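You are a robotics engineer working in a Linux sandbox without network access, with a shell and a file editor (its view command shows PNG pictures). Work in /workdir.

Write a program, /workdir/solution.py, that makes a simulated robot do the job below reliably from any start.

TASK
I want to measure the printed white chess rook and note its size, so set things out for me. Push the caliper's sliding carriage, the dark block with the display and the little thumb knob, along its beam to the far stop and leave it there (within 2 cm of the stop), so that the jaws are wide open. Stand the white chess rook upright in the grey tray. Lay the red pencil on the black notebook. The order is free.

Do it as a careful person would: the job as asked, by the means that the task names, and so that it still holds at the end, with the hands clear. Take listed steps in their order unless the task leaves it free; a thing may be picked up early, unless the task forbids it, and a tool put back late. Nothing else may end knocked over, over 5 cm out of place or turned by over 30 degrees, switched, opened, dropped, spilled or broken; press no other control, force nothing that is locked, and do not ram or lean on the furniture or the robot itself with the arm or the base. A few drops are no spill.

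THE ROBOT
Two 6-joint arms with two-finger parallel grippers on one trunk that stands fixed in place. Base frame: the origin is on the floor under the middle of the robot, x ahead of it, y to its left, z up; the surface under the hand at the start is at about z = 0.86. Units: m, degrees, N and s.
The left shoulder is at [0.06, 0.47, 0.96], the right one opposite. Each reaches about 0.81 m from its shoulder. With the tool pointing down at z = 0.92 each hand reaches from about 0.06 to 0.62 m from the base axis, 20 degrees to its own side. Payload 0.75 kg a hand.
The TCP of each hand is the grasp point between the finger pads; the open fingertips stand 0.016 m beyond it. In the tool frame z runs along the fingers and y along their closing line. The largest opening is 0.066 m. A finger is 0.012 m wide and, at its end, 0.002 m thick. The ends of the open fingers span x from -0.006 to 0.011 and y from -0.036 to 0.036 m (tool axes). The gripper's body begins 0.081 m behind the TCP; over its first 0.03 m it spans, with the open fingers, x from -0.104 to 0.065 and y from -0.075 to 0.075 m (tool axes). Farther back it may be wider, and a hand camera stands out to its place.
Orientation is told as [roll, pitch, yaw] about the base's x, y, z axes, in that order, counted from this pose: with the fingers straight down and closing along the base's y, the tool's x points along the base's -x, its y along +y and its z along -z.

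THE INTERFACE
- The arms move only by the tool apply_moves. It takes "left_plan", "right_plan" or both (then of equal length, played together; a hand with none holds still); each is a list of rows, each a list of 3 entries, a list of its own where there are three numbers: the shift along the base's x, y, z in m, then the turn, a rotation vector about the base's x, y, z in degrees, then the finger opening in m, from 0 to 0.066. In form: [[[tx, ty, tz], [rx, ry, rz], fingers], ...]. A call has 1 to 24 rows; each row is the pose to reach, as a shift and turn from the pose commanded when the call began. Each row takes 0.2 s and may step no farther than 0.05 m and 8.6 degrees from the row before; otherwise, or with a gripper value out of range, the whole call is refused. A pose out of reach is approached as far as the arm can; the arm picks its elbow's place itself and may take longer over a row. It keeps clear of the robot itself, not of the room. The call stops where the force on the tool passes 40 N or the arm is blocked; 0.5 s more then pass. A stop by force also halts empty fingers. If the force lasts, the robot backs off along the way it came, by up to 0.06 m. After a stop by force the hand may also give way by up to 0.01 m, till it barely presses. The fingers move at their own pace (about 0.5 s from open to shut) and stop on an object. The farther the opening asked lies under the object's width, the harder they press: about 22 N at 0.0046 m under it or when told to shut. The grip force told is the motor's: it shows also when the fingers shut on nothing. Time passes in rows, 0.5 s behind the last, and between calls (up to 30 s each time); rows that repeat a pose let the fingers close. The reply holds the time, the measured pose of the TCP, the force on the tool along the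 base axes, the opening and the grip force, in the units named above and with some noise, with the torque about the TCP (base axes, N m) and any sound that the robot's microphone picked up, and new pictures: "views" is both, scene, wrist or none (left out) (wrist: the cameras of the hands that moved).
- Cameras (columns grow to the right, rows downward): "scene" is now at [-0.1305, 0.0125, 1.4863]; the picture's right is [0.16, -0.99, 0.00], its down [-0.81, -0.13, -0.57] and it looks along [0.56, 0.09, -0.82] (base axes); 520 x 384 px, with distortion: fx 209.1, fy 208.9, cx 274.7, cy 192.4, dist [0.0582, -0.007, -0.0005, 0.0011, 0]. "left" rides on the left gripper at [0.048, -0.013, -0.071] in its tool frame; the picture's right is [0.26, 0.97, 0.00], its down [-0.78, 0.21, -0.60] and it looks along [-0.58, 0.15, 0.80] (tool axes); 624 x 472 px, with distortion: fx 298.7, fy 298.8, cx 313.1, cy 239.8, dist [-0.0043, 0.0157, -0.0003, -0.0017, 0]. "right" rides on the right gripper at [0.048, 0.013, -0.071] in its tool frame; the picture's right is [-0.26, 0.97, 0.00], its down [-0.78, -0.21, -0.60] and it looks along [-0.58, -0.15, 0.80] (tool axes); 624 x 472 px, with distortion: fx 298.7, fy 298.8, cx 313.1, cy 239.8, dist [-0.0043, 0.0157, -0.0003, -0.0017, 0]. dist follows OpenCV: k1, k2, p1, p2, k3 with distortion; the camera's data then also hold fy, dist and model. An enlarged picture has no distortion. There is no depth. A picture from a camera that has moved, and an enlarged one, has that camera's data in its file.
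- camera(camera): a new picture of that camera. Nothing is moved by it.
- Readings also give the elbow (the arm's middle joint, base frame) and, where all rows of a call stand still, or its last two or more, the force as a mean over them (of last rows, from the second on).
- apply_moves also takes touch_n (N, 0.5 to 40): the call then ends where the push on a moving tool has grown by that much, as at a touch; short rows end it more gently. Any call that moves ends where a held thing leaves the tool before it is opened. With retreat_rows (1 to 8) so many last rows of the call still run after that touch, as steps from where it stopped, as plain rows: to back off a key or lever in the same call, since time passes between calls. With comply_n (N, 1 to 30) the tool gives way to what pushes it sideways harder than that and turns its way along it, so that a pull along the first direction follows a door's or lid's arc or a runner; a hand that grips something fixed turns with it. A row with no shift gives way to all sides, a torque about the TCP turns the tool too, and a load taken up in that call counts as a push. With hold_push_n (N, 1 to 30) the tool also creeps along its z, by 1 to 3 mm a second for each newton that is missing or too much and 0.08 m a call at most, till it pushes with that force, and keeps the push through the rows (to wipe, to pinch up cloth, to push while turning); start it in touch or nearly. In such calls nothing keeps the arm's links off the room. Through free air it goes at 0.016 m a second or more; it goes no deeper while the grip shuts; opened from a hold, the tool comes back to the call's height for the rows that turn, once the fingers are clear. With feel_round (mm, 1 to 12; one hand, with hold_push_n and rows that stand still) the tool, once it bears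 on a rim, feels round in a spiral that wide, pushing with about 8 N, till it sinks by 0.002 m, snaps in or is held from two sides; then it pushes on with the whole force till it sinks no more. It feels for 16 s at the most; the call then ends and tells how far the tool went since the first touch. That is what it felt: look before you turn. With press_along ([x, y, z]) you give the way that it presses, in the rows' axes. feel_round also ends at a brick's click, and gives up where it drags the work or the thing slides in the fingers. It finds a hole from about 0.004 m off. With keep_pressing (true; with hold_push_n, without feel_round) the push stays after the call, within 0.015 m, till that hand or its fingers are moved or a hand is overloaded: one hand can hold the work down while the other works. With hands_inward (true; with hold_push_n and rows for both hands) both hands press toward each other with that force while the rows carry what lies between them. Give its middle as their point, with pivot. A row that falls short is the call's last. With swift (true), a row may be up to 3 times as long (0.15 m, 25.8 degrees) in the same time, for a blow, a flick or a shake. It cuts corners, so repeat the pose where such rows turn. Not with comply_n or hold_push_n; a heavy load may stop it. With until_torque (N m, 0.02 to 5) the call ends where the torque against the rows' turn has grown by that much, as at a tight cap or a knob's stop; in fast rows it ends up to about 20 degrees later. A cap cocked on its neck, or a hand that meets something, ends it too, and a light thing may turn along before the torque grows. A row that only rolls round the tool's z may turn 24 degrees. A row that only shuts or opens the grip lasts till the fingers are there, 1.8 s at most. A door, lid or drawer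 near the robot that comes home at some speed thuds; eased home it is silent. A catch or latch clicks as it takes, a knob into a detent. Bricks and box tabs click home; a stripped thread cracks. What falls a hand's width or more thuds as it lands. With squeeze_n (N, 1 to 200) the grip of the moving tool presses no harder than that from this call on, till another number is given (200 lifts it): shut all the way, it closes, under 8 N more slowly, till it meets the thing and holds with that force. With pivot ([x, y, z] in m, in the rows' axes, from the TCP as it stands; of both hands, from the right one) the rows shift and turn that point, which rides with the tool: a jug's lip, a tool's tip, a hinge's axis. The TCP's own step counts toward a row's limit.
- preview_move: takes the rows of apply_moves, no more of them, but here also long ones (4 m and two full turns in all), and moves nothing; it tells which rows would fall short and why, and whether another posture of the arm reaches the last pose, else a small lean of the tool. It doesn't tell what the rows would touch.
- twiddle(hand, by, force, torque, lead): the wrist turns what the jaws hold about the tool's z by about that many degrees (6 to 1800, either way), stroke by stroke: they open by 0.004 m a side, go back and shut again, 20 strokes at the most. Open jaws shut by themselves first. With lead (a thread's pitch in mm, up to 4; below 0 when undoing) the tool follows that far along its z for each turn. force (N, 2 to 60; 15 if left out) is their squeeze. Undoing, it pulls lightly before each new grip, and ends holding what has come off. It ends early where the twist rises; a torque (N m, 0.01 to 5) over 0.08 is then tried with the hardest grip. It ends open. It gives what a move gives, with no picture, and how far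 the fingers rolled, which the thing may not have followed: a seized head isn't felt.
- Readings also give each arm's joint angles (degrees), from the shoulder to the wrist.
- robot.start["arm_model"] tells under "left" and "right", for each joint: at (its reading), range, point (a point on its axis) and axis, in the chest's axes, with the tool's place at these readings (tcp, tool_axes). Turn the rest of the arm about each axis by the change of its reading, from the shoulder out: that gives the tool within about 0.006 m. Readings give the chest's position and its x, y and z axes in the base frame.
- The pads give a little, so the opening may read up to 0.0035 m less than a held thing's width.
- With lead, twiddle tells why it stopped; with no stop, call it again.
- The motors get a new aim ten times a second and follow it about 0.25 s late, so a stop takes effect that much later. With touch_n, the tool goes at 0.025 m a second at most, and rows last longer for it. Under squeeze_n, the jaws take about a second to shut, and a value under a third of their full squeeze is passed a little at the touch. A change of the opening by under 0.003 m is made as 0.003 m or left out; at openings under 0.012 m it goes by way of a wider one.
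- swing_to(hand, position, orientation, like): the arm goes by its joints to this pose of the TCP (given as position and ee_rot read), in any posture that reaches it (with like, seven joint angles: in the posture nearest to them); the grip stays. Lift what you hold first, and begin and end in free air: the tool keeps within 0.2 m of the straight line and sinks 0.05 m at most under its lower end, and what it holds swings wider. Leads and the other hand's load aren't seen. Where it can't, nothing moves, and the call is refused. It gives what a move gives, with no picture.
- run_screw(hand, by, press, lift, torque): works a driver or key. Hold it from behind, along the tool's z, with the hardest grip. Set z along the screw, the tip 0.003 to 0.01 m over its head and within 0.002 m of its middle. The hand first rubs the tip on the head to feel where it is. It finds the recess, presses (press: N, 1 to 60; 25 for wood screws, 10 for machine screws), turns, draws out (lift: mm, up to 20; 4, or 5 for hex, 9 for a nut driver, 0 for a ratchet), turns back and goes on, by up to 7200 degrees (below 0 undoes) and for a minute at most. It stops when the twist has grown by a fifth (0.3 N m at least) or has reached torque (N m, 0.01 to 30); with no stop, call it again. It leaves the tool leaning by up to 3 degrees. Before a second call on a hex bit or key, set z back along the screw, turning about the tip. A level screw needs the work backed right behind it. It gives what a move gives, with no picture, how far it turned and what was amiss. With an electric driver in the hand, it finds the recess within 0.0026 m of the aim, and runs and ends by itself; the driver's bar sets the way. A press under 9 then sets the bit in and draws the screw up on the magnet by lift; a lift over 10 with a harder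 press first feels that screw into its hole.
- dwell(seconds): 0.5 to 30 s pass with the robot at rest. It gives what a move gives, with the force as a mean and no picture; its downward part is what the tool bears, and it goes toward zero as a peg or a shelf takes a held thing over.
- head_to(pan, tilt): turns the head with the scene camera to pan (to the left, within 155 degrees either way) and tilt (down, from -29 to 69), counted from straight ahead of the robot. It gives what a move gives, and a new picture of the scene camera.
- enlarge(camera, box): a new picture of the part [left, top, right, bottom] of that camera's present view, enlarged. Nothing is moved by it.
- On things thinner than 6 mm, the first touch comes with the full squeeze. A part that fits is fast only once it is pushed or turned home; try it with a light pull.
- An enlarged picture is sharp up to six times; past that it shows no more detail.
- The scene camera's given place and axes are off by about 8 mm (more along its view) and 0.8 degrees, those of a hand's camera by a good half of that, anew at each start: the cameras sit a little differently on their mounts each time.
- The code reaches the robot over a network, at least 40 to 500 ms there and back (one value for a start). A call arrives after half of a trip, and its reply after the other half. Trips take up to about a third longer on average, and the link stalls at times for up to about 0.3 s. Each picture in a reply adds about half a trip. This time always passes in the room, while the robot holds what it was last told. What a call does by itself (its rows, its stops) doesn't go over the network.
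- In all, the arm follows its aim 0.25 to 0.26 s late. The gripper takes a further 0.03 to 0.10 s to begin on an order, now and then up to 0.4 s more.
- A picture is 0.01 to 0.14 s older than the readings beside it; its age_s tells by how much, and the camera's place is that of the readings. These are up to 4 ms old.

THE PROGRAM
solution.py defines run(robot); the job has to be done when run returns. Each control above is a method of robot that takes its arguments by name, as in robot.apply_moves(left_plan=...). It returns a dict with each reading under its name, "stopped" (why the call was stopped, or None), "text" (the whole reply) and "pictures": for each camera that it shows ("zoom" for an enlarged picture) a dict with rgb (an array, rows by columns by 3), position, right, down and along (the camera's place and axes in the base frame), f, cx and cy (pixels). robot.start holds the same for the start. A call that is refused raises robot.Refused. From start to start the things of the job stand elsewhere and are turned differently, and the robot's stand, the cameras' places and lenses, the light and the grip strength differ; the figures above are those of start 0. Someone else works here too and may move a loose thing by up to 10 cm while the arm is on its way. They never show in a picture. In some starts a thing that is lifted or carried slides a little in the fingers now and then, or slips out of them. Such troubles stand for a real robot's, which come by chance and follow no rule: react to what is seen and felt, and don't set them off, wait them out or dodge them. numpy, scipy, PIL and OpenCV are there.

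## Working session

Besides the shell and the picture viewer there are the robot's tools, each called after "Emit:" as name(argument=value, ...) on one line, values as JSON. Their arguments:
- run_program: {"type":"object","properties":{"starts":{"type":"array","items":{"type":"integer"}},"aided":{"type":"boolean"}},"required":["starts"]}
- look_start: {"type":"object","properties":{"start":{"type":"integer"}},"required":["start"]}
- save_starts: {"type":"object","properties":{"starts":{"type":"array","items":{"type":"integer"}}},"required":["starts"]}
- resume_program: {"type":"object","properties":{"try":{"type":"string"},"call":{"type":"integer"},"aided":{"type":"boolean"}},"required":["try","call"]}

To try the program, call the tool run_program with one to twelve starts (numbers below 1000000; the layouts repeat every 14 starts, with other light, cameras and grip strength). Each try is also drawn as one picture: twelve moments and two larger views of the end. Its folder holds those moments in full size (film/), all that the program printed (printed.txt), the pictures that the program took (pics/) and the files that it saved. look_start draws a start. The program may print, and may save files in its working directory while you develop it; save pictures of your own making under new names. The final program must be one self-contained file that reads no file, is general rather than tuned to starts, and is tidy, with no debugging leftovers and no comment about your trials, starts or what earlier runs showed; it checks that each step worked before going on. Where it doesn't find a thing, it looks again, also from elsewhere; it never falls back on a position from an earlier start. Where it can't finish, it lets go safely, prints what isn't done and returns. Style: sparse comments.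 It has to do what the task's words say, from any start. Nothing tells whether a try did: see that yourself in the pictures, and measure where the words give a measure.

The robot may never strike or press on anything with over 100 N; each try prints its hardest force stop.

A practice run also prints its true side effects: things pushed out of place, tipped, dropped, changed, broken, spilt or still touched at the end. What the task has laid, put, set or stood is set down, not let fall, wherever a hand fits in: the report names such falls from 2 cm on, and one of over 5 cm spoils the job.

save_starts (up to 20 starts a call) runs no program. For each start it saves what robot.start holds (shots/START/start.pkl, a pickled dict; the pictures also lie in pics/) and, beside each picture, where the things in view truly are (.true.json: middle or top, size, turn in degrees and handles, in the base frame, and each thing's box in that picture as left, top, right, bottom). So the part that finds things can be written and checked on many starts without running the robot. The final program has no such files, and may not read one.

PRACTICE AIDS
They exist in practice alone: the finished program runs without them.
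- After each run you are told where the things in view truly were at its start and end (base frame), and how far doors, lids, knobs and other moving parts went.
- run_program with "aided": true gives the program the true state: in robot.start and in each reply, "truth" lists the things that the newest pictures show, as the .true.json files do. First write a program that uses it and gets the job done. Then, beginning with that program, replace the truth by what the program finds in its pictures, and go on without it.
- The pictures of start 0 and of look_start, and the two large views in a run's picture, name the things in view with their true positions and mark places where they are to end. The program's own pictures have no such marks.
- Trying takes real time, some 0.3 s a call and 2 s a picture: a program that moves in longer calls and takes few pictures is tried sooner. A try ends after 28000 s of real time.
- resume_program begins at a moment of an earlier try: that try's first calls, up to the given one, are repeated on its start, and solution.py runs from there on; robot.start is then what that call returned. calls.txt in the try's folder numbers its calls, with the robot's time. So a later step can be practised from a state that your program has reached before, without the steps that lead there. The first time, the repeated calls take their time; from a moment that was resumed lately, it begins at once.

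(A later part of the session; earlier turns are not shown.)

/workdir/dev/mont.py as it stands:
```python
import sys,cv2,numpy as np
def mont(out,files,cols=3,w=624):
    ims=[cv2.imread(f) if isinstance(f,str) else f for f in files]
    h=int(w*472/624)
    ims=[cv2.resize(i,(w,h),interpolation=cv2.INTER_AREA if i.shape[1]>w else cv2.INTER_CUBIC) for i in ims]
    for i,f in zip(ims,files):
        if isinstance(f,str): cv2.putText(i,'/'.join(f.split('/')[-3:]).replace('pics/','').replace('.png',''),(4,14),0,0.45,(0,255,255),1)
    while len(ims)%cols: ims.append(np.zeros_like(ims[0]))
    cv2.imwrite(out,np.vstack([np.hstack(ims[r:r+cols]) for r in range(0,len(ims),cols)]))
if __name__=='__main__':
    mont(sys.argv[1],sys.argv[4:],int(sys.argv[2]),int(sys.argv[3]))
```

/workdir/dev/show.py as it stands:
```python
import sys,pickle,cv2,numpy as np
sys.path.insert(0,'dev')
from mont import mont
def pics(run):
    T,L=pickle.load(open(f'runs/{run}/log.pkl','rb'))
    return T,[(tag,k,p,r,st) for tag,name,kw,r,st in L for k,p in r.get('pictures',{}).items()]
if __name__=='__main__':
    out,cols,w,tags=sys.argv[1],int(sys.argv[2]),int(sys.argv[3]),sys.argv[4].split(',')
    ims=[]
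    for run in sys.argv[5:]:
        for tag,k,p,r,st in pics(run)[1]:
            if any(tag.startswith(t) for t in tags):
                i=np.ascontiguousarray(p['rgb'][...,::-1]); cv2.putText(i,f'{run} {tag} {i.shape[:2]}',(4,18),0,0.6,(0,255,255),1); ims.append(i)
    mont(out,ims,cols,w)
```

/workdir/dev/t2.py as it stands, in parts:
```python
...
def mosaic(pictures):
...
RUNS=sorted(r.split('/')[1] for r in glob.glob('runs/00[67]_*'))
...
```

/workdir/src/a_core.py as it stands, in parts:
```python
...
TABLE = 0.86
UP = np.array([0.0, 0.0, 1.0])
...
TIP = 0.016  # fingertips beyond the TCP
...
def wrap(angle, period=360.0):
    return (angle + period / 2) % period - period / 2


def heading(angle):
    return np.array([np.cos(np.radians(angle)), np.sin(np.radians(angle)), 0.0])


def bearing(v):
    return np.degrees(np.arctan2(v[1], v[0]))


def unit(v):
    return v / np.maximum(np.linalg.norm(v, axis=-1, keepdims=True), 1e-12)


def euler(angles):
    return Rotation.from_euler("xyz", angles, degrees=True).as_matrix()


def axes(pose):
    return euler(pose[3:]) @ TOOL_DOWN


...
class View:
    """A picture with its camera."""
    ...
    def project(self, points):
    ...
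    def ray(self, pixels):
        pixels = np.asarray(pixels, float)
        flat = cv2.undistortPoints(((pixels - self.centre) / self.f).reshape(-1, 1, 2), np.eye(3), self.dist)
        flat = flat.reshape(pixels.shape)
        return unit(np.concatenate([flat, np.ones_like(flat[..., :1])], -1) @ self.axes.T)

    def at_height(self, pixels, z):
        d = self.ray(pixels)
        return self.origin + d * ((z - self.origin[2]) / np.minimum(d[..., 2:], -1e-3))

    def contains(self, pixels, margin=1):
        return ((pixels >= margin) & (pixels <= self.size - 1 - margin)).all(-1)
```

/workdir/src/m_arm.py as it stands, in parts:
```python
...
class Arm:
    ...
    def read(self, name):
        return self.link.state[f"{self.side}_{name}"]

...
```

View /workdir/v/a.png

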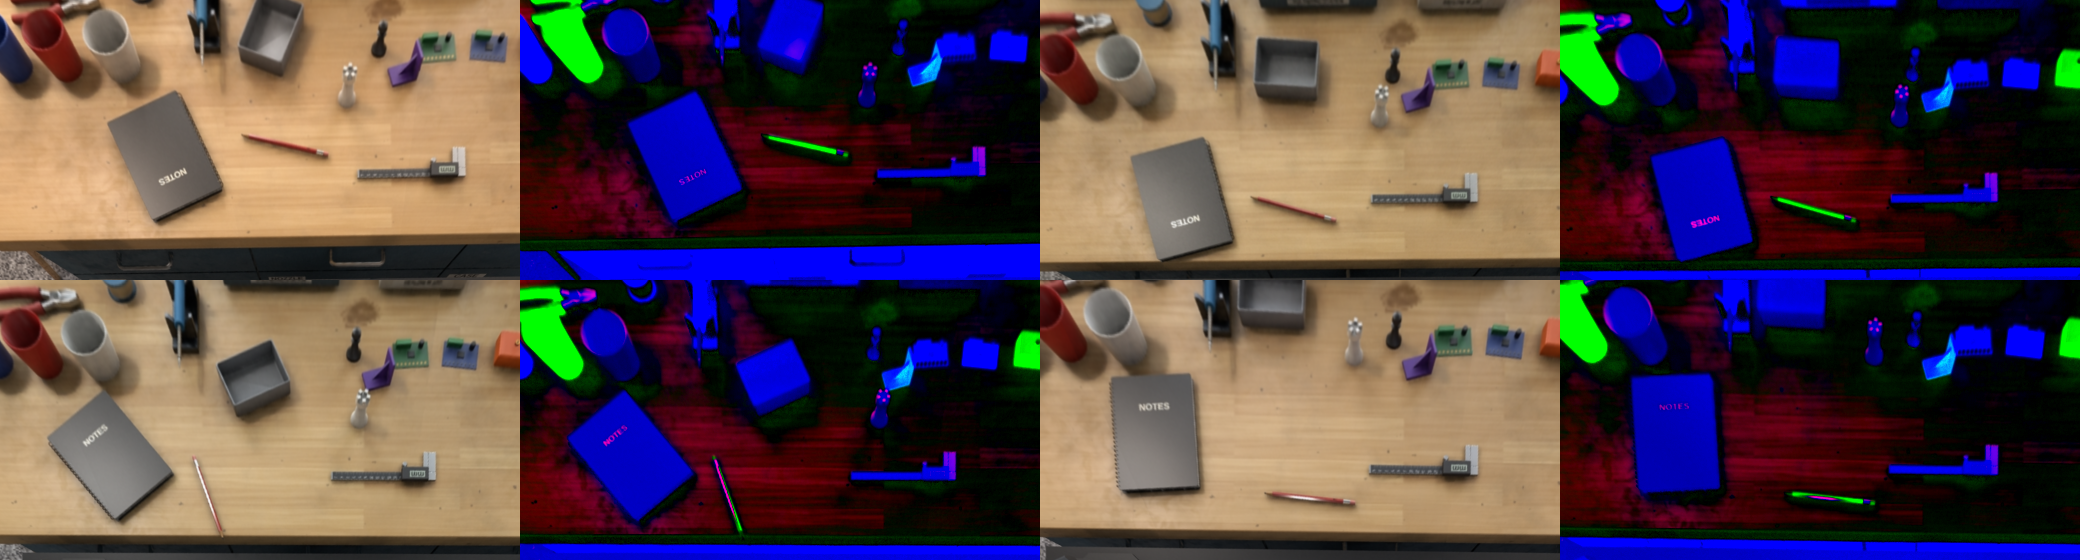

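```bash
cd /workdir; cat > dev/t3.py <<'EOF'
import sys,glob; sys.path.insert(0,'dev')
from t2 import *
def toolview(p,r,side):
    v=View(p); q=np.r_[r[side+'_position'],r[side+'_ee_rot']]; A=axes(q)
    v.origin=(v.origin-q[:3])@A; v.axes=A.T@v.axes; return v
if __name__=='__main__':
  out=[]
  for side,tags in(('right',['cal near']),('left',['pen far']),('left',['pen near']),('left',['book near'])):
    can=None
    for run in RUNS:
        for t,k,p,r,s in pics(run)[1]:
            if t in tags:
                g=cv2.GaussianBlur(p['rgb'],(0,0),1).max(-1); big=cv2.resize(g,None,fx=1,fy=1)
                if can is None or run=='007_start14': can0=p['rgb'][...,::-1].copy()
                if can is None: can=np.zeros(g.shape,bool); v=toolview(p,r,side); print(side,v.origin.round(4),v.axes.round(3).tolist())
                m=(g<(125 if t!='book near' else 55)).astype(np.uint8); can|=(m-cv2.erode(m,np.ones((3,3))))>0
    can0[can&(np.arange(472)[:,None]>120)]=(0,255,0) if t!='book near' else can0[can&(np.arange(472)[:,None]>120)]
    out.append(can0[60:])
  cv2.imwrite('v/a.png',np.vstack([np.hstack(out[:2]),np.hstack(out[2:])]))
EOF
python3 dev/t3.py
```

```text
Traceback (most recent call last):
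  File "/workdir/dev/t3.py", line 15, in <module>
    if can is None: can=np.zeros(g.shape,bool); v=toolview(p,r,side); print(side,v.origin.round(4),v.axes.round(3).tolist())
                                                  ~~~~~~~~^^^^^^^^^^
  File "/workdir/dev/t3.py", line 4, in toolview
    v=View(p); q=np.r_[r[side+'_position'],r[side+'_ee_rot']]; A=axes(q)
                       ~^^^^^^^^^^^^^^^^^^
KeyError: 'right_position'
```

View /workdir/v/a.png

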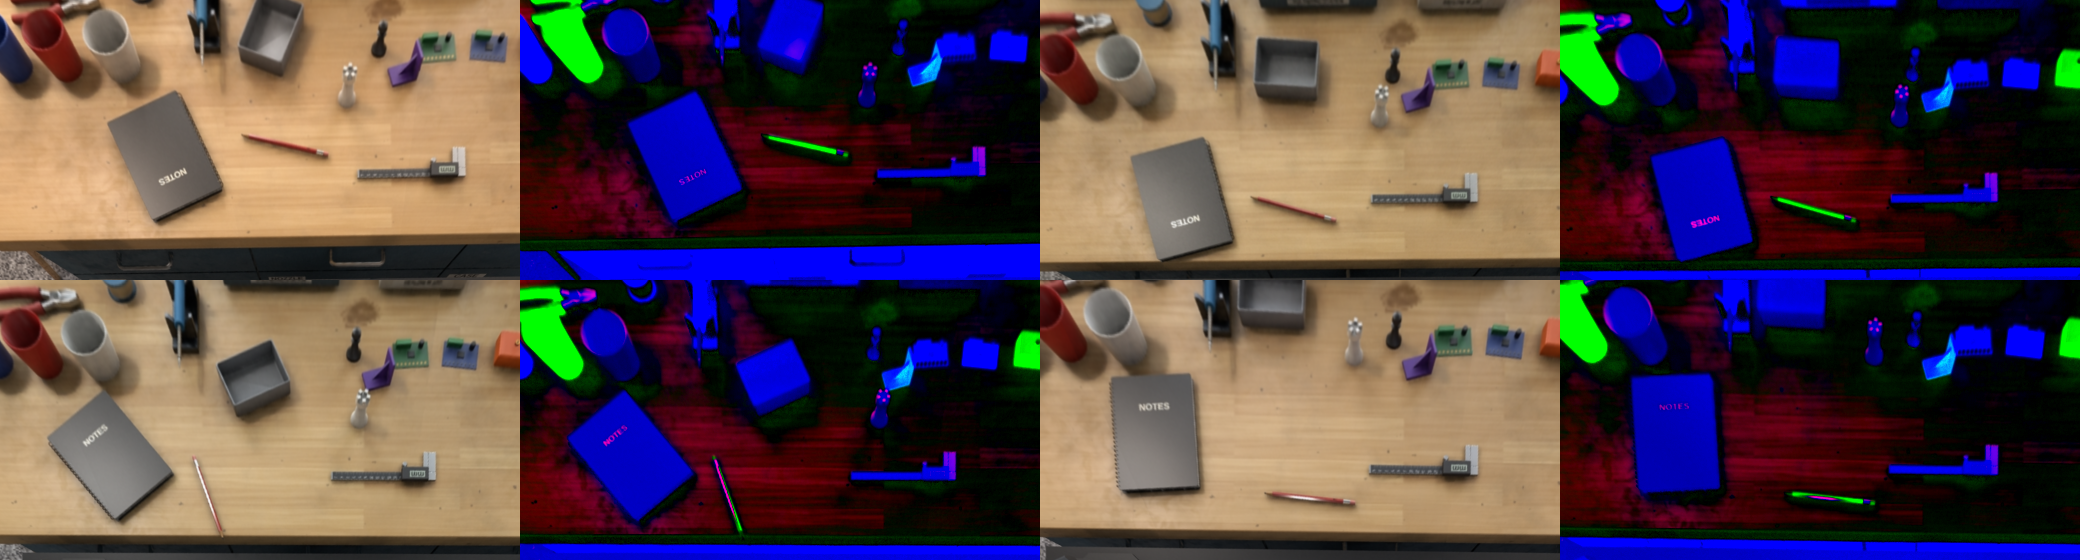

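```bash
cd /workdir; sed -i 's/toolview(p,r,side); print/toolview(p,s,side); print/' dev/t3.py; python3 dev/t3.py
```

```text
right [ 0.048   0.0135 -0.0702] [[-0.257, -0.776, -0.577], [0.967, -0.206, -0.153], [0.0, -0.597, 0.802]]
left [ 0.0476 -0.0127 -0.0711] [[0.256, -0.775, -0.578], [0.967, 0.205, 0.153], [0.0, -0.598, 0.802]]
left [ 0.0477 -0.013  -0.0712] [[0.256, -0.775, -0.578], [0.967, 0.205, 0.154], [-0.001, -0.598, 0.801]]
left [ 0.0488 -0.0127 -0.0711] [[0.255, -0.776, -0.577], [0.967, 0.206, 0.151], [0.002, -0.597, 0.802]]
```

View /workdir/v/a.png

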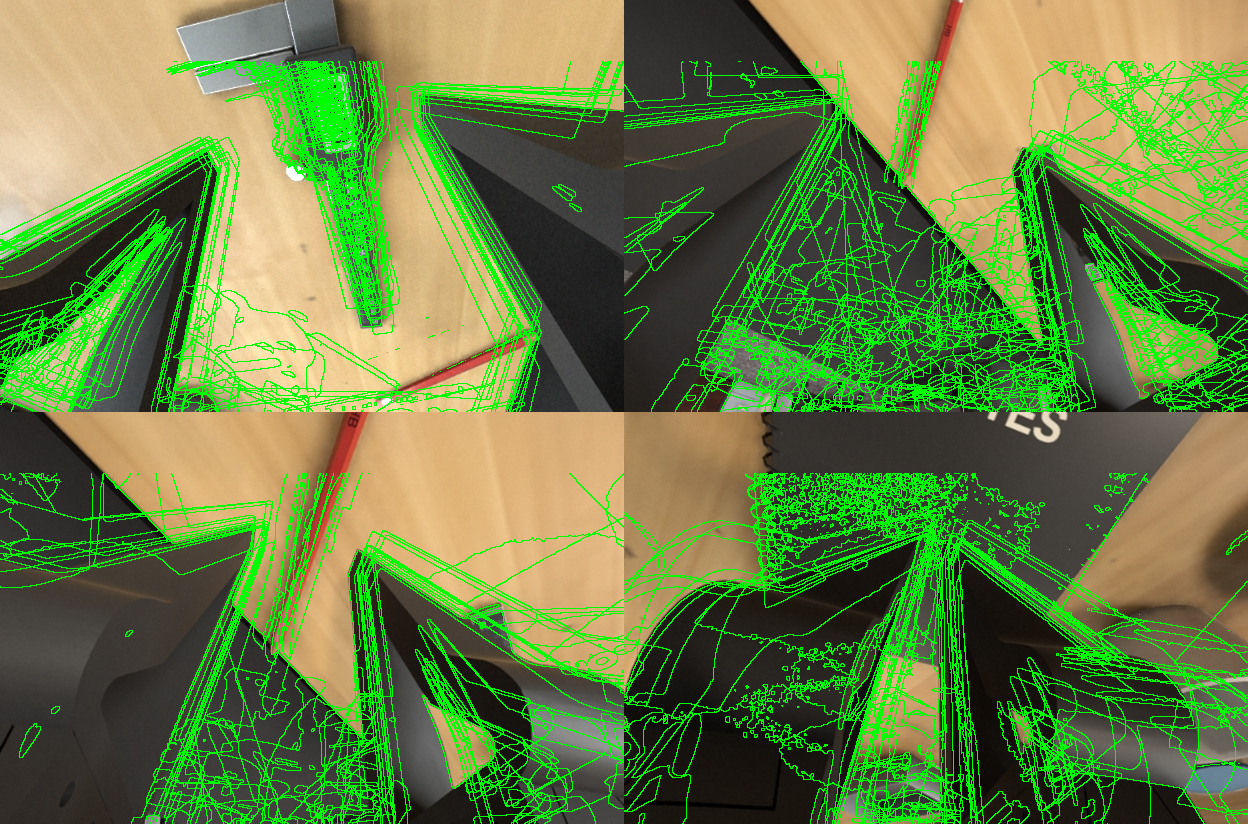

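```bash
cd /workdir
cat > src/c_shapes.py <<'EOF'


# ---------------------------------------------------------------- shapes
# Each shape has its origin under its middle. A place is (position, rotation matrix).

def stroke(corners, step, closed=False):
    """Points and tangents along a polyline, as rows of six."""
    corners = np.array(corners, float)
    rows = []
    for a, b in zip(corners, np.roll(corners, -1, 0) if closed else corners[1:]):
        n = max(1, round(np.linalg.norm(b - a) / step))
        rows += [np.r_[a + (b - a) * (i + 0.5) / n, unit(b - a)] for i in range(n)]
    return np.array(rows)


def rectangle(x0, x1, y0, y1, z, step):
    return stroke([(x0, y0, z), (x1, y0, z), (x1, y1, z), (x0, y1, z)], step, closed=True)


def circle(radius, z, count):
    a = np.linspace(0, 2 * np.pi, count, endpoint=False)
    return np.c_[radius * np.cos(a), radius * np.sin(a), np.full(count, z), -np.sin(a), np.cos(a), np.zeros(count)]


def in_box(p, x0, x1, y0, y1, z0, z1, skin=0.0004):
    return ((p > np.array([x0, y0, z0]) + skin) & (p < np.array([x1, y1, z1]) - skin)).all(-1)


class Shape:
    extent = 0.06
    creases = np.zeros((0, 6))

    def solid(self, p):
        return np.zeros(p.shape[:-1], bool)

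    def limbs(self, eye):
        """Lines that show only where they are the silhouette."""
        return np.zeros((0, 6))

    def hidden(self, lines, eye, way=1):
        steps = way * np.r_[0.001, np.arange(0.002, self.extent, 0.002)][:, None, None]
        return self.solid(lines[:, :3] + steps * unit(eye - lines[:, :3])).any(0)

    def outline(self, view, place):
        """The lines that this camera would see, in the shape's own frame."""
        eye = (view.origin - place[0]) @ place[1]
        limbs = self.limbs(eye)
        lines = np.vstack([self.creases, limbs[~self.hidden(limbs, eye, -1)]])
        return lines[~self.hidden(lines, eye)]


class Rook(Shape):
    profile = np.array([(0, 0.0165), (0.002, 0.017), (0.005, 0.0165), (0.010, 0.0122), (0.032, 0.0092),
                        (0.035, 0.013), (0.042, 0.013)])
    merlon = (0.007, 0.013, -0.003, 0.003, 0.042, 0.048)
    height, foot, head = 0.048, 0.017, 0.013

    def __init__(self, merlons=True):
        self.turns = [euler([0, 0, a]) for a in range(0, 360, 72)] if merlons else []
        top = rectangle(*self.merlon[:4], self.height, 0.003)
        self.creases = np.vstack([self.creases] + [np.c_[top[:, :3] @ t.T, top[:, 3:] @ t.T] for t in self.turns])

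    def solid(self, p):
        radius = np.interp(p[..., 2], *self.profile.T, left=0, right=0)
        inside = np.hypot(p[..., 0], p[..., 1]) < radius - 0.0004
        for turn in self.turns:
            inside |= in_box(p @ turn, *self.merlon)
        return inside

    def limbs(self, eye):
        lines = [circle(r, z, 40) for z, r in self.profile[[0, -2]]]
        far, toward = np.hypot(eye[0], eye[1]), np.arctan2(eye[1], eye[0])
        for z in np.arange(0.001, 0.042, 0.0012):
            r = np.interp(z, *self.profile.T)
            slope = (np.interp(z + 0.0005, *self.profile.T) - np.interp(z - 0.0005, *self.profile.T)) / 0.001
            cos = (r + slope * (eye[2] - z)) / max(far, 1e-6)
            if abs(cos) < 1:
                for a in (toward + np.arccos(cos), toward - np.arccos(cos)):
                    out = np.array([np.cos(a), np.sin(a), 0])
                    way = unit(slope * out + UP)
                    across = np.cross(unit(out - slope * UP), unit(eye - r * out - z * UP))
                    lines.append([np.r_[r * out + z * UP, across if np.isfinite(across).all() else way]])
        return np.vstack(lines)


class Tray(Shape):
    extent = 0.15
    half, wall, floor, height = np.array([0.060, 0.045]), 0.003, 0.004, 0.028

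    def __init__(self):
        (a, b), w = self.half, self.wall
        self.creases = np.vstack([self.sides(a, b, self.height), self.sides(a - w, b - w, self.height),
                                  self.sides(a, b, 0.001), self.sides(a - w, b - w, self.floor)[::2]])

    @staticmethod
    def sides(a, b, z):
        lines = rectangle(-a, a, -b, b, z, 0.005)
        return lines[(np.abs(lines[:, :2]) < [a - 0.005, b - 0.005]).any(1)]

    def solid(self, p):
        (a, b), w = self.half, self.wall
        return in_box(p, -a, a, -b, b, 0, self.height) & ~in_box(p, w - a, a - w, w - b, b - w, self.floor, 1, -0.0004)


class Notebook(Shape):
    extent = 0.02
    half, height = np.array([0.105, 0.075]), 0.0125

    def __init__(self):
        a, b = self.half
        self.creases = rectangle(-a, a, -b, b, self.height, 0.006)


class Caliper(Shape):
    """Origin under the carriage, x toward the far stop, jaws toward -y."""
    extent = 0.03
    travel, height = 0.12, 0.014
    block = (-0.026, 0.026, -0.013, 0.013, 0.0, height)

    def __init__(self, slid=None):
        parts = [rectangle(*self.block[:4], self.height, 0.003),
                 rectangle(-0.019, 0.011, -0.006, 0.006, self.height, 0.002),
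                 stroke([(-0.026, -0.014, 0.004), (-0.026, -0.048, 0.004), (-0.017, -0.048, 0.004),
                         (-0.017, -0.014, 0.004)], 0.004)]
        end = 0.05 if slid is None else 0.169 - slid
        parts += [stroke([(0.028, y, 0.004), (end, y, 0.004)], 0.004) for y in (-0.008, 0.008)]
        if slid is not None:
            head = -0.041 - slid
            parts += [stroke([(end, -0.008, 0.004), (end, 0.008, 0.004)], 0.002),
                      stroke([(-0.027, 0.008, 0.004), (head, 0.008, 0.004), (head, -0.048, 0.004),
                              (head + 0.014, -0.048, 0.004), (head + 0.014, -0.008, 0.004),
                              (-0.0269, -0.008, 0.004)], 0.003)]
        self.creases = np.vstack(parts)

    def solid(self, p):
        return in_box(p, *self.block)


class Fingers(Shape):
    """The fingertips' outline in the tool frame."""
    extent = 0.002
    corners = np.array([(0.016, 0.014, -0.014), (0.0105, 0.001, TIP), (-0.001, 0.0, TIP), (-0.012, 0.0, -0.019)])

    def __init__(self, opening):
        self.creases = np.vstack([stroke((self.corners + [0, opening / 2, 0]) * [1, side, 1], 0.001) for side in (-1, 1)])


ROOK, PLAIN_ROOK, TRAY, NOTEBOOK, CARRIAGE = Rook(), Rook(merlons=False), Tray(), Notebook(), Caliper()
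EOF
cat > src/e_fit.py <<'EOF'


# ---------------------------------------------------------------- fitting shapes to pictures

class Edges:
    """Oriented colour edges of a view; `blind` marks pixels that tell nothing."""
    BINS = 12

    def __init__(self, view, blind=None):
        self.view = view
        self.blind = np.zeros(view.rgb.shape[:2], bool) if blind is None else blind
        r, g, b = np.moveaxis(view.rgb.astype(np.float32), -1, 0)
        self.colour = np.dstack([(r + g + b) / 3, 0.9 * (r - b), 0.9 * (r - g)])
        self.level = cv2.GaussianBlur(self.colour[..., 0], (0, 0), 5) + 30
        self.fine = self.tensor(1.0)
        self.cache = {}

    def tensor(self, sigma):
        smooth = cv2.GaussianBlur(self.colour, (0, 0), sigma)
        gx, gy = (cv2.Sobel(smooth, cv2.CV_32F, *d) / (8 * self.level[..., None]) for d in ((1, 0), (0, 1)))
        return np.dstack([(gx * gx).sum(-1), (gx * gy).sum(-1), (gy * gy).sum(-1)])

    @staticmethod
    def response(tensor, normals, floor):
        """How strongly an edge runs across the normal: its energy, and a score from 0 to 1."""
        nx, ny = normals[..., 0], normals[..., 1]
        across = tensor[..., 0] * nx * nx + 2 * tensor[..., 1] * nx * ny + tensor[..., 2] * ny * ny
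        total = tensor[..., 0] + tensor[..., 2]
        return across, np.maximum(4 * across - 3 * total, 0) / (total + floor ** 2)

    def oriented(self, sigma):
        if sigma not in self.cache:
            tensor = self.tensor(sigma)
            maps = [self.response(tensor, heading(180 * k / self.BINS).astype(np.float32), 0.028 / sigma)[1]
                    for k in range(self.BINS)]
            self.cache[sigma] = np.pad(np.where(self.blind, np.float32(0.25), maps), ((0, 0), (1, 1), (1, 1)),
                                       constant_values=0.25)
        return self.cache[sigma]

    def trace(self, lines, place):
        points = lines[:, :3] @ place[1].T + place[0]
        pixels = self.view.project(points)
        way = unit(self.view.project(points + 0.0005 * lines[:, 3:] @ place[1].T) - pixels)
        return pixels, np.c_[-way[:, 1], way[:, 0]]

    def usable(self, pixels):
        u, v = np.clip(np.round(pixels), 0, self.view.size - 1).astype(int).T
        return self.view.contains(pixels, 3) & ~self.blind[v, u]

    def profiles(self, pixels, normals, offsets):
        at = (pixels[:, None] + offsets[:, None] * normals[:, None]).astype(np.float32)
        tensor = cv2.remap(self.fine, at[..., 0], at[..., 1], cv2.INTER_LINEAR)
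        return self.response(tensor, normals[:, None], 0.02)

    def score(self, shape, place):
        """The share of the outline that lies on edges, discounted where little of it is in sight."""
        pixels, normals = self.trace(shape.outline(self.view, place), place)
        ok = self.usable(pixels)
        if ok.sum() < 12:
            return 0.0
        hits = self.profiles(pixels[ok], normals[ok], np.zeros(1))[1]
        return float(hits.sum() / (ok.sum() + 0.12 * (~ok).sum()))

    def refine(self, shape, place, spread, reaches=(6, 4, 3, 2, 2)):
        """Draws the outline onto the nearest edges; spread is the leeway in x, y, z and about them."""
        pivot = place[1] @ shape.outline(self.view, place)[:, :3].mean(0) * (spread[2] > 0)

        def moved(x):
            turn = Rotation.from_rotvec(x[3:] * spread[3:], degrees=True).as_matrix()
            return place[0] + x[:3] * spread[:3] + pivot - turn @ pivot, turn @ place[1]

        x = np.zeros(6)
        for reach in reaches:
            lines = shape.outline(self.view, moved(x))
            pixels, normals = self.trace(lines, moved(x))
            ok = self.usable(pixels)
            if ok.sum() < 12:
                break
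            lines, pixels, normals = lines[ok], pixels[ok], normals[ok]
            offsets = np.arange(-reach, reach + 0.01, 0.25)
            energy, hits = self.profiles(pixels, normals, offsets)
            best = np.argmax(np.abs(energy) ** 0.3 * hits * np.exp(-0.5 * (offsets / reach) ** 2), 1)
            gaps, trust = offsets[best], hits[np.arange(len(best)), best]
            slopes = np.array([((self.trace(lines, moved(x + d))[0] - pixels) * normals).sum(1) / 0.01
                               for d in 0.01 * np.eye(6)]).T
            step = np.zeros(6)
            for _ in range(5):
                weights = 0.2 * trust / (1 + ((gaps - slopes @ step) / (0.35 * reach)) ** 2)
                step = np.linalg.solve(slopes.T * weights @ slopes + np.eye(6), slopes.T * weights @ gaps - x)
            x = x + step
        return moved(x)

    def locate(self, shape, guesses, radius, spread, sigma=2.0, keep=4):
        """Slides each guess up to `radius` metres over the picture; gives the best (score, place)."""
        view, maps, spread = self.view, self.oriented(sigma), np.array(spread, float)
        found = []
        for place in guesses:
            lines = shape.outline(view, place)
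            if len(lines) < 12:
                continue
            middle = place[0] + place[1] @ lines[:, :3].mean(0)
            distance = np.linalg.norm(middle - view.origin)
            pixels, normals = self.trace(lines, place)
            bins = np.round(np.arctan2(normals[:, 1], normals[:, 0]) / np.pi * self.BINS).astype(int) % self.BINS
            n = int(radius * view.f[0] / distance / sigma) + 1
            shifts = np.arange(-n, n + 1) * sigma
            u, v = (np.clip(np.round(pixels[:, k, None] + shifts + 1), 0, view.size[k] + 1).astype(int) for k in (0, 1))
            votes = maps[bins[:, None, None], v[:, :, None], u[:, None, :]].mean(0)
            row, column = np.unravel_index(votes.argmax(), votes.shape)
            pixel = view.project(middle) + shifts[[column, row]]
            seen = view.origin + distance * view.ray(pixel) if spread[2] else view.at_height(pixel, middle[2])
            found.append((votes.max(), (place[0] + seen - middle, place[1])))
        found.sort(key=lambda f: -f[0])
        reaches = sigma * np.array([3, 2, 1.5, 1.2, 1.0])
        places = [self.refine(shape, place, spread, reaches) for _, place in found[:keep]]
        return max(((self.score(shape, p), p) for p in places), key=lambda f: f[0], default=(0.0, guesses[0]))
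EOF
cat > dev/lib.py <<'EOF'
import sys,glob,pickle,time,os; sys.path.insert(0,'/workdir/dev')
for f in sorted(glob.glob('/workdir/src/*.py')): exec(compile(open(f).read(),f,'exec'))
from show import pics
from mont import mont
RUNS=sorted(r.split('/')[-1] for r in glob.glob('/workdir/runs/00[67]_*'))
def draw(E,shape,place,crop=None,k=2,txt='',extra=()):
    px,n=E.trace(shape.outline(E.view,place),place)
    c=(px.min(0)+px.max(0))/2; w=crop or max(20,(px.max(0)-px.min(0)).max()*0.65); k=k*100/w
    M=np.array([[k,0,-k*(c[0]-w*1.32)],[0,k,-k*(c[1]-w)]])
    im=E.view.rgb[...,::-1].copy(); im[E.blind]=im[E.blind]//2+np.array([90,0,0],np.uint8)
    im=cv2.warpAffine(im,M,(int(2.64*w*k),int(2*w*k)),flags=cv2.INTER_CUBIC)
    for sh,pl in ((shape,place),)+tuple(extra):
        px,n=E.trace(sh.outline(E.view,pl),pl)
        for p in px@M[:,:2].T+M[:,2]: cv2.circle(im,(int(p[0]*8),int(p[1]*8)),8,(0,255,0) if sh is shape else (255,255,0),-1,cv2.LINE_AA,3)
    cv2.putText(im,txt,(3,18),0,0.6,(0,255,255),2)
    return im
def tilt(R): return np.degrees(np.arccos(np.clip(R[2,2],-1,1)))
EOF
cat > dev/t4.py <<'EOF'
from lib import *
ims=[]
for run in RUNS:
    T,P=pics(run)
    for t,k,p,r,s in P:
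        if t=='zoom chess rook':
            E=Edges(View(p)); c=np.array(T['chess rook']['centre'])*[1,1,0]+TABLE*UP
            t0=time.time(); sc,pl=E.locate(ROOK,[(c,euler([0,0,a])) for a in range(0,72,9)],0.04,[.005,.005,0,0,0,8])
            print(run,round(sc,2),(pl[0]-c).round(4),round(wrap(bearing(pl[1][:,0])-T['chess rook']['yaw'],72)),round(time.time()-t0,2))
            ims.append(draw(E,ROOK,pl,txt=f'{run} {sc:.2f}'))
mont('v/a.png',ims[:6],3,528)
EOF
python3 dev/t4.py
```

```text
006_start2 0.54 [ 0.0095 -0.002  -0.    ] 1 0.27
006_start8 0.63 [-0.008   0.0181  0.    ] -1 0.26
007_start14 0.62 [0.0044 0.0037 0.    ] 0 0.25
007_start15 0.54 [ 0.0443 -0.0234 -0.    ] -1 0.24
007_start17 0.61 [-0.0016 -0.0075 -0.    ] -1 0.25
007_start18 0.66 [ 0.0047 -0.0111 -0.    ] -1 0.25
007_start19 0.63 [-0.0017 -0.0064  0.    ] 0 0.24
007_start20 0.58 [ 0.0177 -0.0049  0.    ] 0 0.25
007_start21 0.63 [ 0.0123  0.009  -0.    ] 0 0.25
007_start23 0.58 [ 0.008  -0.0002 -0.    ] 0 0.25
007_start24 0.65 [ 0.0101 -0.0019  0.    ] -1 0.29
007_start25 0.6 [-0.003   0.0014  0.    ] 1 0.26
007_start26 0.6 [0.0028 0.0048 0.    ] 0 0.24
007_start27 0.51 [ 0.0401  0.0013 -0.    ] -1 0.26
```

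View /workdir/v/a.png

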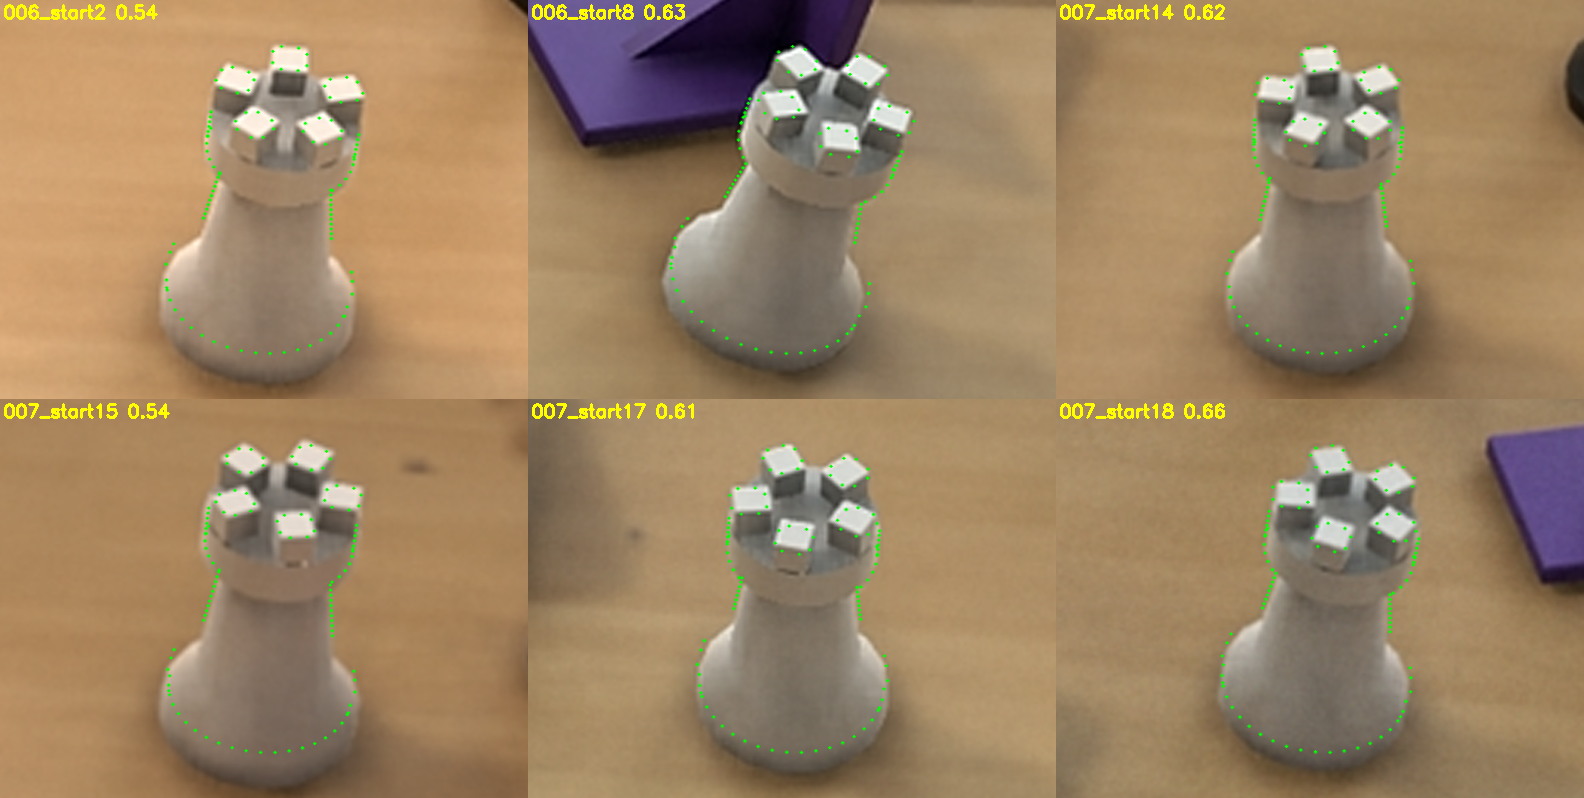

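```bash
cd /workdir; cat > dev/t5.py <<'EOF'
from lib import *
def mk(x):
    Rook.profile=np.array([(0,x[0]),(x[1],x[2]),(x[3],x[4]),(x[5],x[6]),(x[7],x[8]),(x[9],x[10]),(0.048,x[10])])
    Rook.merlon=(x[11],x[12],-x[13],x[13],0.048,x[14]); Rook.height=x[14]
    return Rook()
x=np.array([17,3,17,6,16,12,12.3,38,9.2,41,13,7,13,3,54])/1000
S=mk(x); D=[]
for run in RUNS:
    T,P=pics(run)
    for t,k,p,r,s in P:
        if t in('zoom chess rook','rook near','rook far'):
            E=Edges(View(p)); c=np.array(T['chess rook']['centre'])*[1,1,0]+TABLE*UP
            sp=np.array([.005,.005,0,0,0,8] if t[0]=='z' else [.01,.01,.01,3,3,8])
            d=unit(c-E.view.origin)
            sc,pl=E.locate(S,[(c+d*q,euler([0,0,a])) for a in range(0,72,9) for q in ([0] if t[0]=='z' else [-.01,0,.01])],0.04,sp)
            if sc>0.5: D.append([E,pl,sp,t,run,c])
            else: print('low',run,t,round(sc,2))
def total(S): return np.mean([E.score(S,pl) for E,pl,*_ in D])
for it in range(6):
    st=0.0008 if it<3 else 0.0003
    for i in range(len(x)):
        best=(total(mk(x)),0)
        for d in(-st,st):
            y=x.copy(); y[i]+=d*(1 if i in(1,3,5,7,9,14) else 0.4)
            best=max(best,(total(mk(y)),y[i]-x[i]))
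        x[i]+=best[1]
    S=mk(x)
    for d in D: d[1]=d[0].refine(S,d[1],d[2],(3,2,2))
    print(round(total(S),3),(x*1000).round(1))
mont('v/a.png',[draw(E,S,pl,txt=f'{run} {t} {E.score(S,pl):.2f}') for E,pl,sp,t,run,c in D[3:11]],4,468)
for E,pl,sp,t,run,c in D: print(run[4:],t[-4:],round(E.score(S,pl),2),((pl[0]-c)*1000).round(),round(tilt(pl[1]),1),end=' | ')
EOF
sed -i 's/for z in np.arange(0.001, 0.042, 0.0012)/for z in np.arange(0.001, 0.048, 0.0012)/; s/for z, r in self.profile\[\[0, -2\]\]\]/for z, r in self.profile[[1, -2]]]/' src/c_shapes.py; python3 dev/t5.py
```

```text
0.76 [17.   3.8 17.3  6.8 16.3 11.2 12.  37.2  8.9 40.2 13.3  6.7 12.7  2.7
 54. ]
0.784 [17.3  4.6 17.3  7.6 16.3 12.  12.  36.4  9.2 39.4 13.3  6.4 12.4  2.7
 54. ]
0.784 [17.3  4.6 17.3  7.6 16.3 12.  12.  36.4  9.2 39.4 13.3  6.4 12.4  2.7
 54. ]
0.79 [17.2  4.9 17.3  7.9 16.3 11.7 12.1 36.4  9.1 39.7 13.3  6.4 12.5  2.7
 54. ]
0.791 [17.2  5.2 17.3  7.9 16.4 11.4 12.2 36.4  9.1 39.7 13.3  6.4 12.5  2.7
 54. ]
0.791 [17.2  5.2 17.3  7.9 16.6 11.4 12.2 36.4  9.1 39.7 13.3  6.4 12.5  2.7
 54. ]
start2 rook 0.8 [ 3. -1. -0.] 0.0 | start2  far 0.78 [3. 3. 2.] 5.7 | start2 near 0.73 [5. 6. 2.] 5.5 | start8 rook 0.69 [-13.  20.   0.] 0.0 | start8  far 0.75 [ -8.  -8. -11.] 2.2 | start8 near 0.79 [-7. -7. -7.] 2.3 | start14 rook 0.76 [-1.  4.  0.] 0.0 | start14  far 0.83 [  7. -11.  -3.] 3.4 | start14 near 0.85 [  5. -12.  -2.] 3.4 | start15 rook 0.71 [ 38. -23.  -0.] 0.0 | start15  far 0.78 [-1.  3. -9.] 1.1 | start15 near 0.77 [-1.  2. -8.] 1.2 | start17 rook 0.76 [-7. -7.  0.] 0.0 | start17  far 0.86 [-6. -4.  1.] 2.9 | start17 near 0.87 [-5. -2.  3.] 2.8 | start18 rook 0.74 [ -1. -10.   0.] 0.0 | start18  far 0.77 [ 7.  8. -3.] 1.1 | start18 near 0.8 [ 5.  7. -3.] 1.0 | start19 rook 0.74 [-6.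 -6.  0.] 0.0 | start19  far 0.83 [ 5. -7.  0.] 1.1 | start19 near 0.82 [ 3. -7.  1.] 1.2 | start20 rook 0.74 [12. -4.  0.] 0.0 | start20  far 0.79 [ 2. -4.  4.] 4.3 | start20 near 0.83 [ 4. -4.  3.] 4.3 | start21 rook 0.82 [7. 8. 0.] 0.0 | start21  far 0.82 [ 7.  1. -6.] 1.3 | start21 near 0.83 [ 8.  1. -5.] 1.1 | start23 rook 0.8 [ 2.  0. -0.] 0.0 | start23  far 0.8 [ 0.  3. -8.] 3.2 | start23 near 0.84 [ 2.  5. -8.] 3.1 | start24 rook 0.81 [ 5. -1.  0.] 0.0 | start24  far 0.83 [ -0. -14.   6.] 2.9 | start24 near 0.83 [ -3. -13.   5.] 2.7 | start25 rook 0.73 [-8.  1.  0.] 0.0 | start25  far 0.79 [ 10.  -3. -11.] 0.6 | start25 near 0.83 [  9.  -3. -10.] 0.8 | start26 rook 0.78 [-2.  5.  0.] 0.0 | start26  far 0.76 [ 2. -2. -0.] 2.5 | start26 near 0.79 [ 0. -3.  1.] 2.6 | start27 rook 0.75 [33.  2. -0.] 0.0 | start27  far 0.81 [ 2. -2. -1.] 1.0 | start27 near 0.79 [ 2. -2. -0.] 0.9 | 
```

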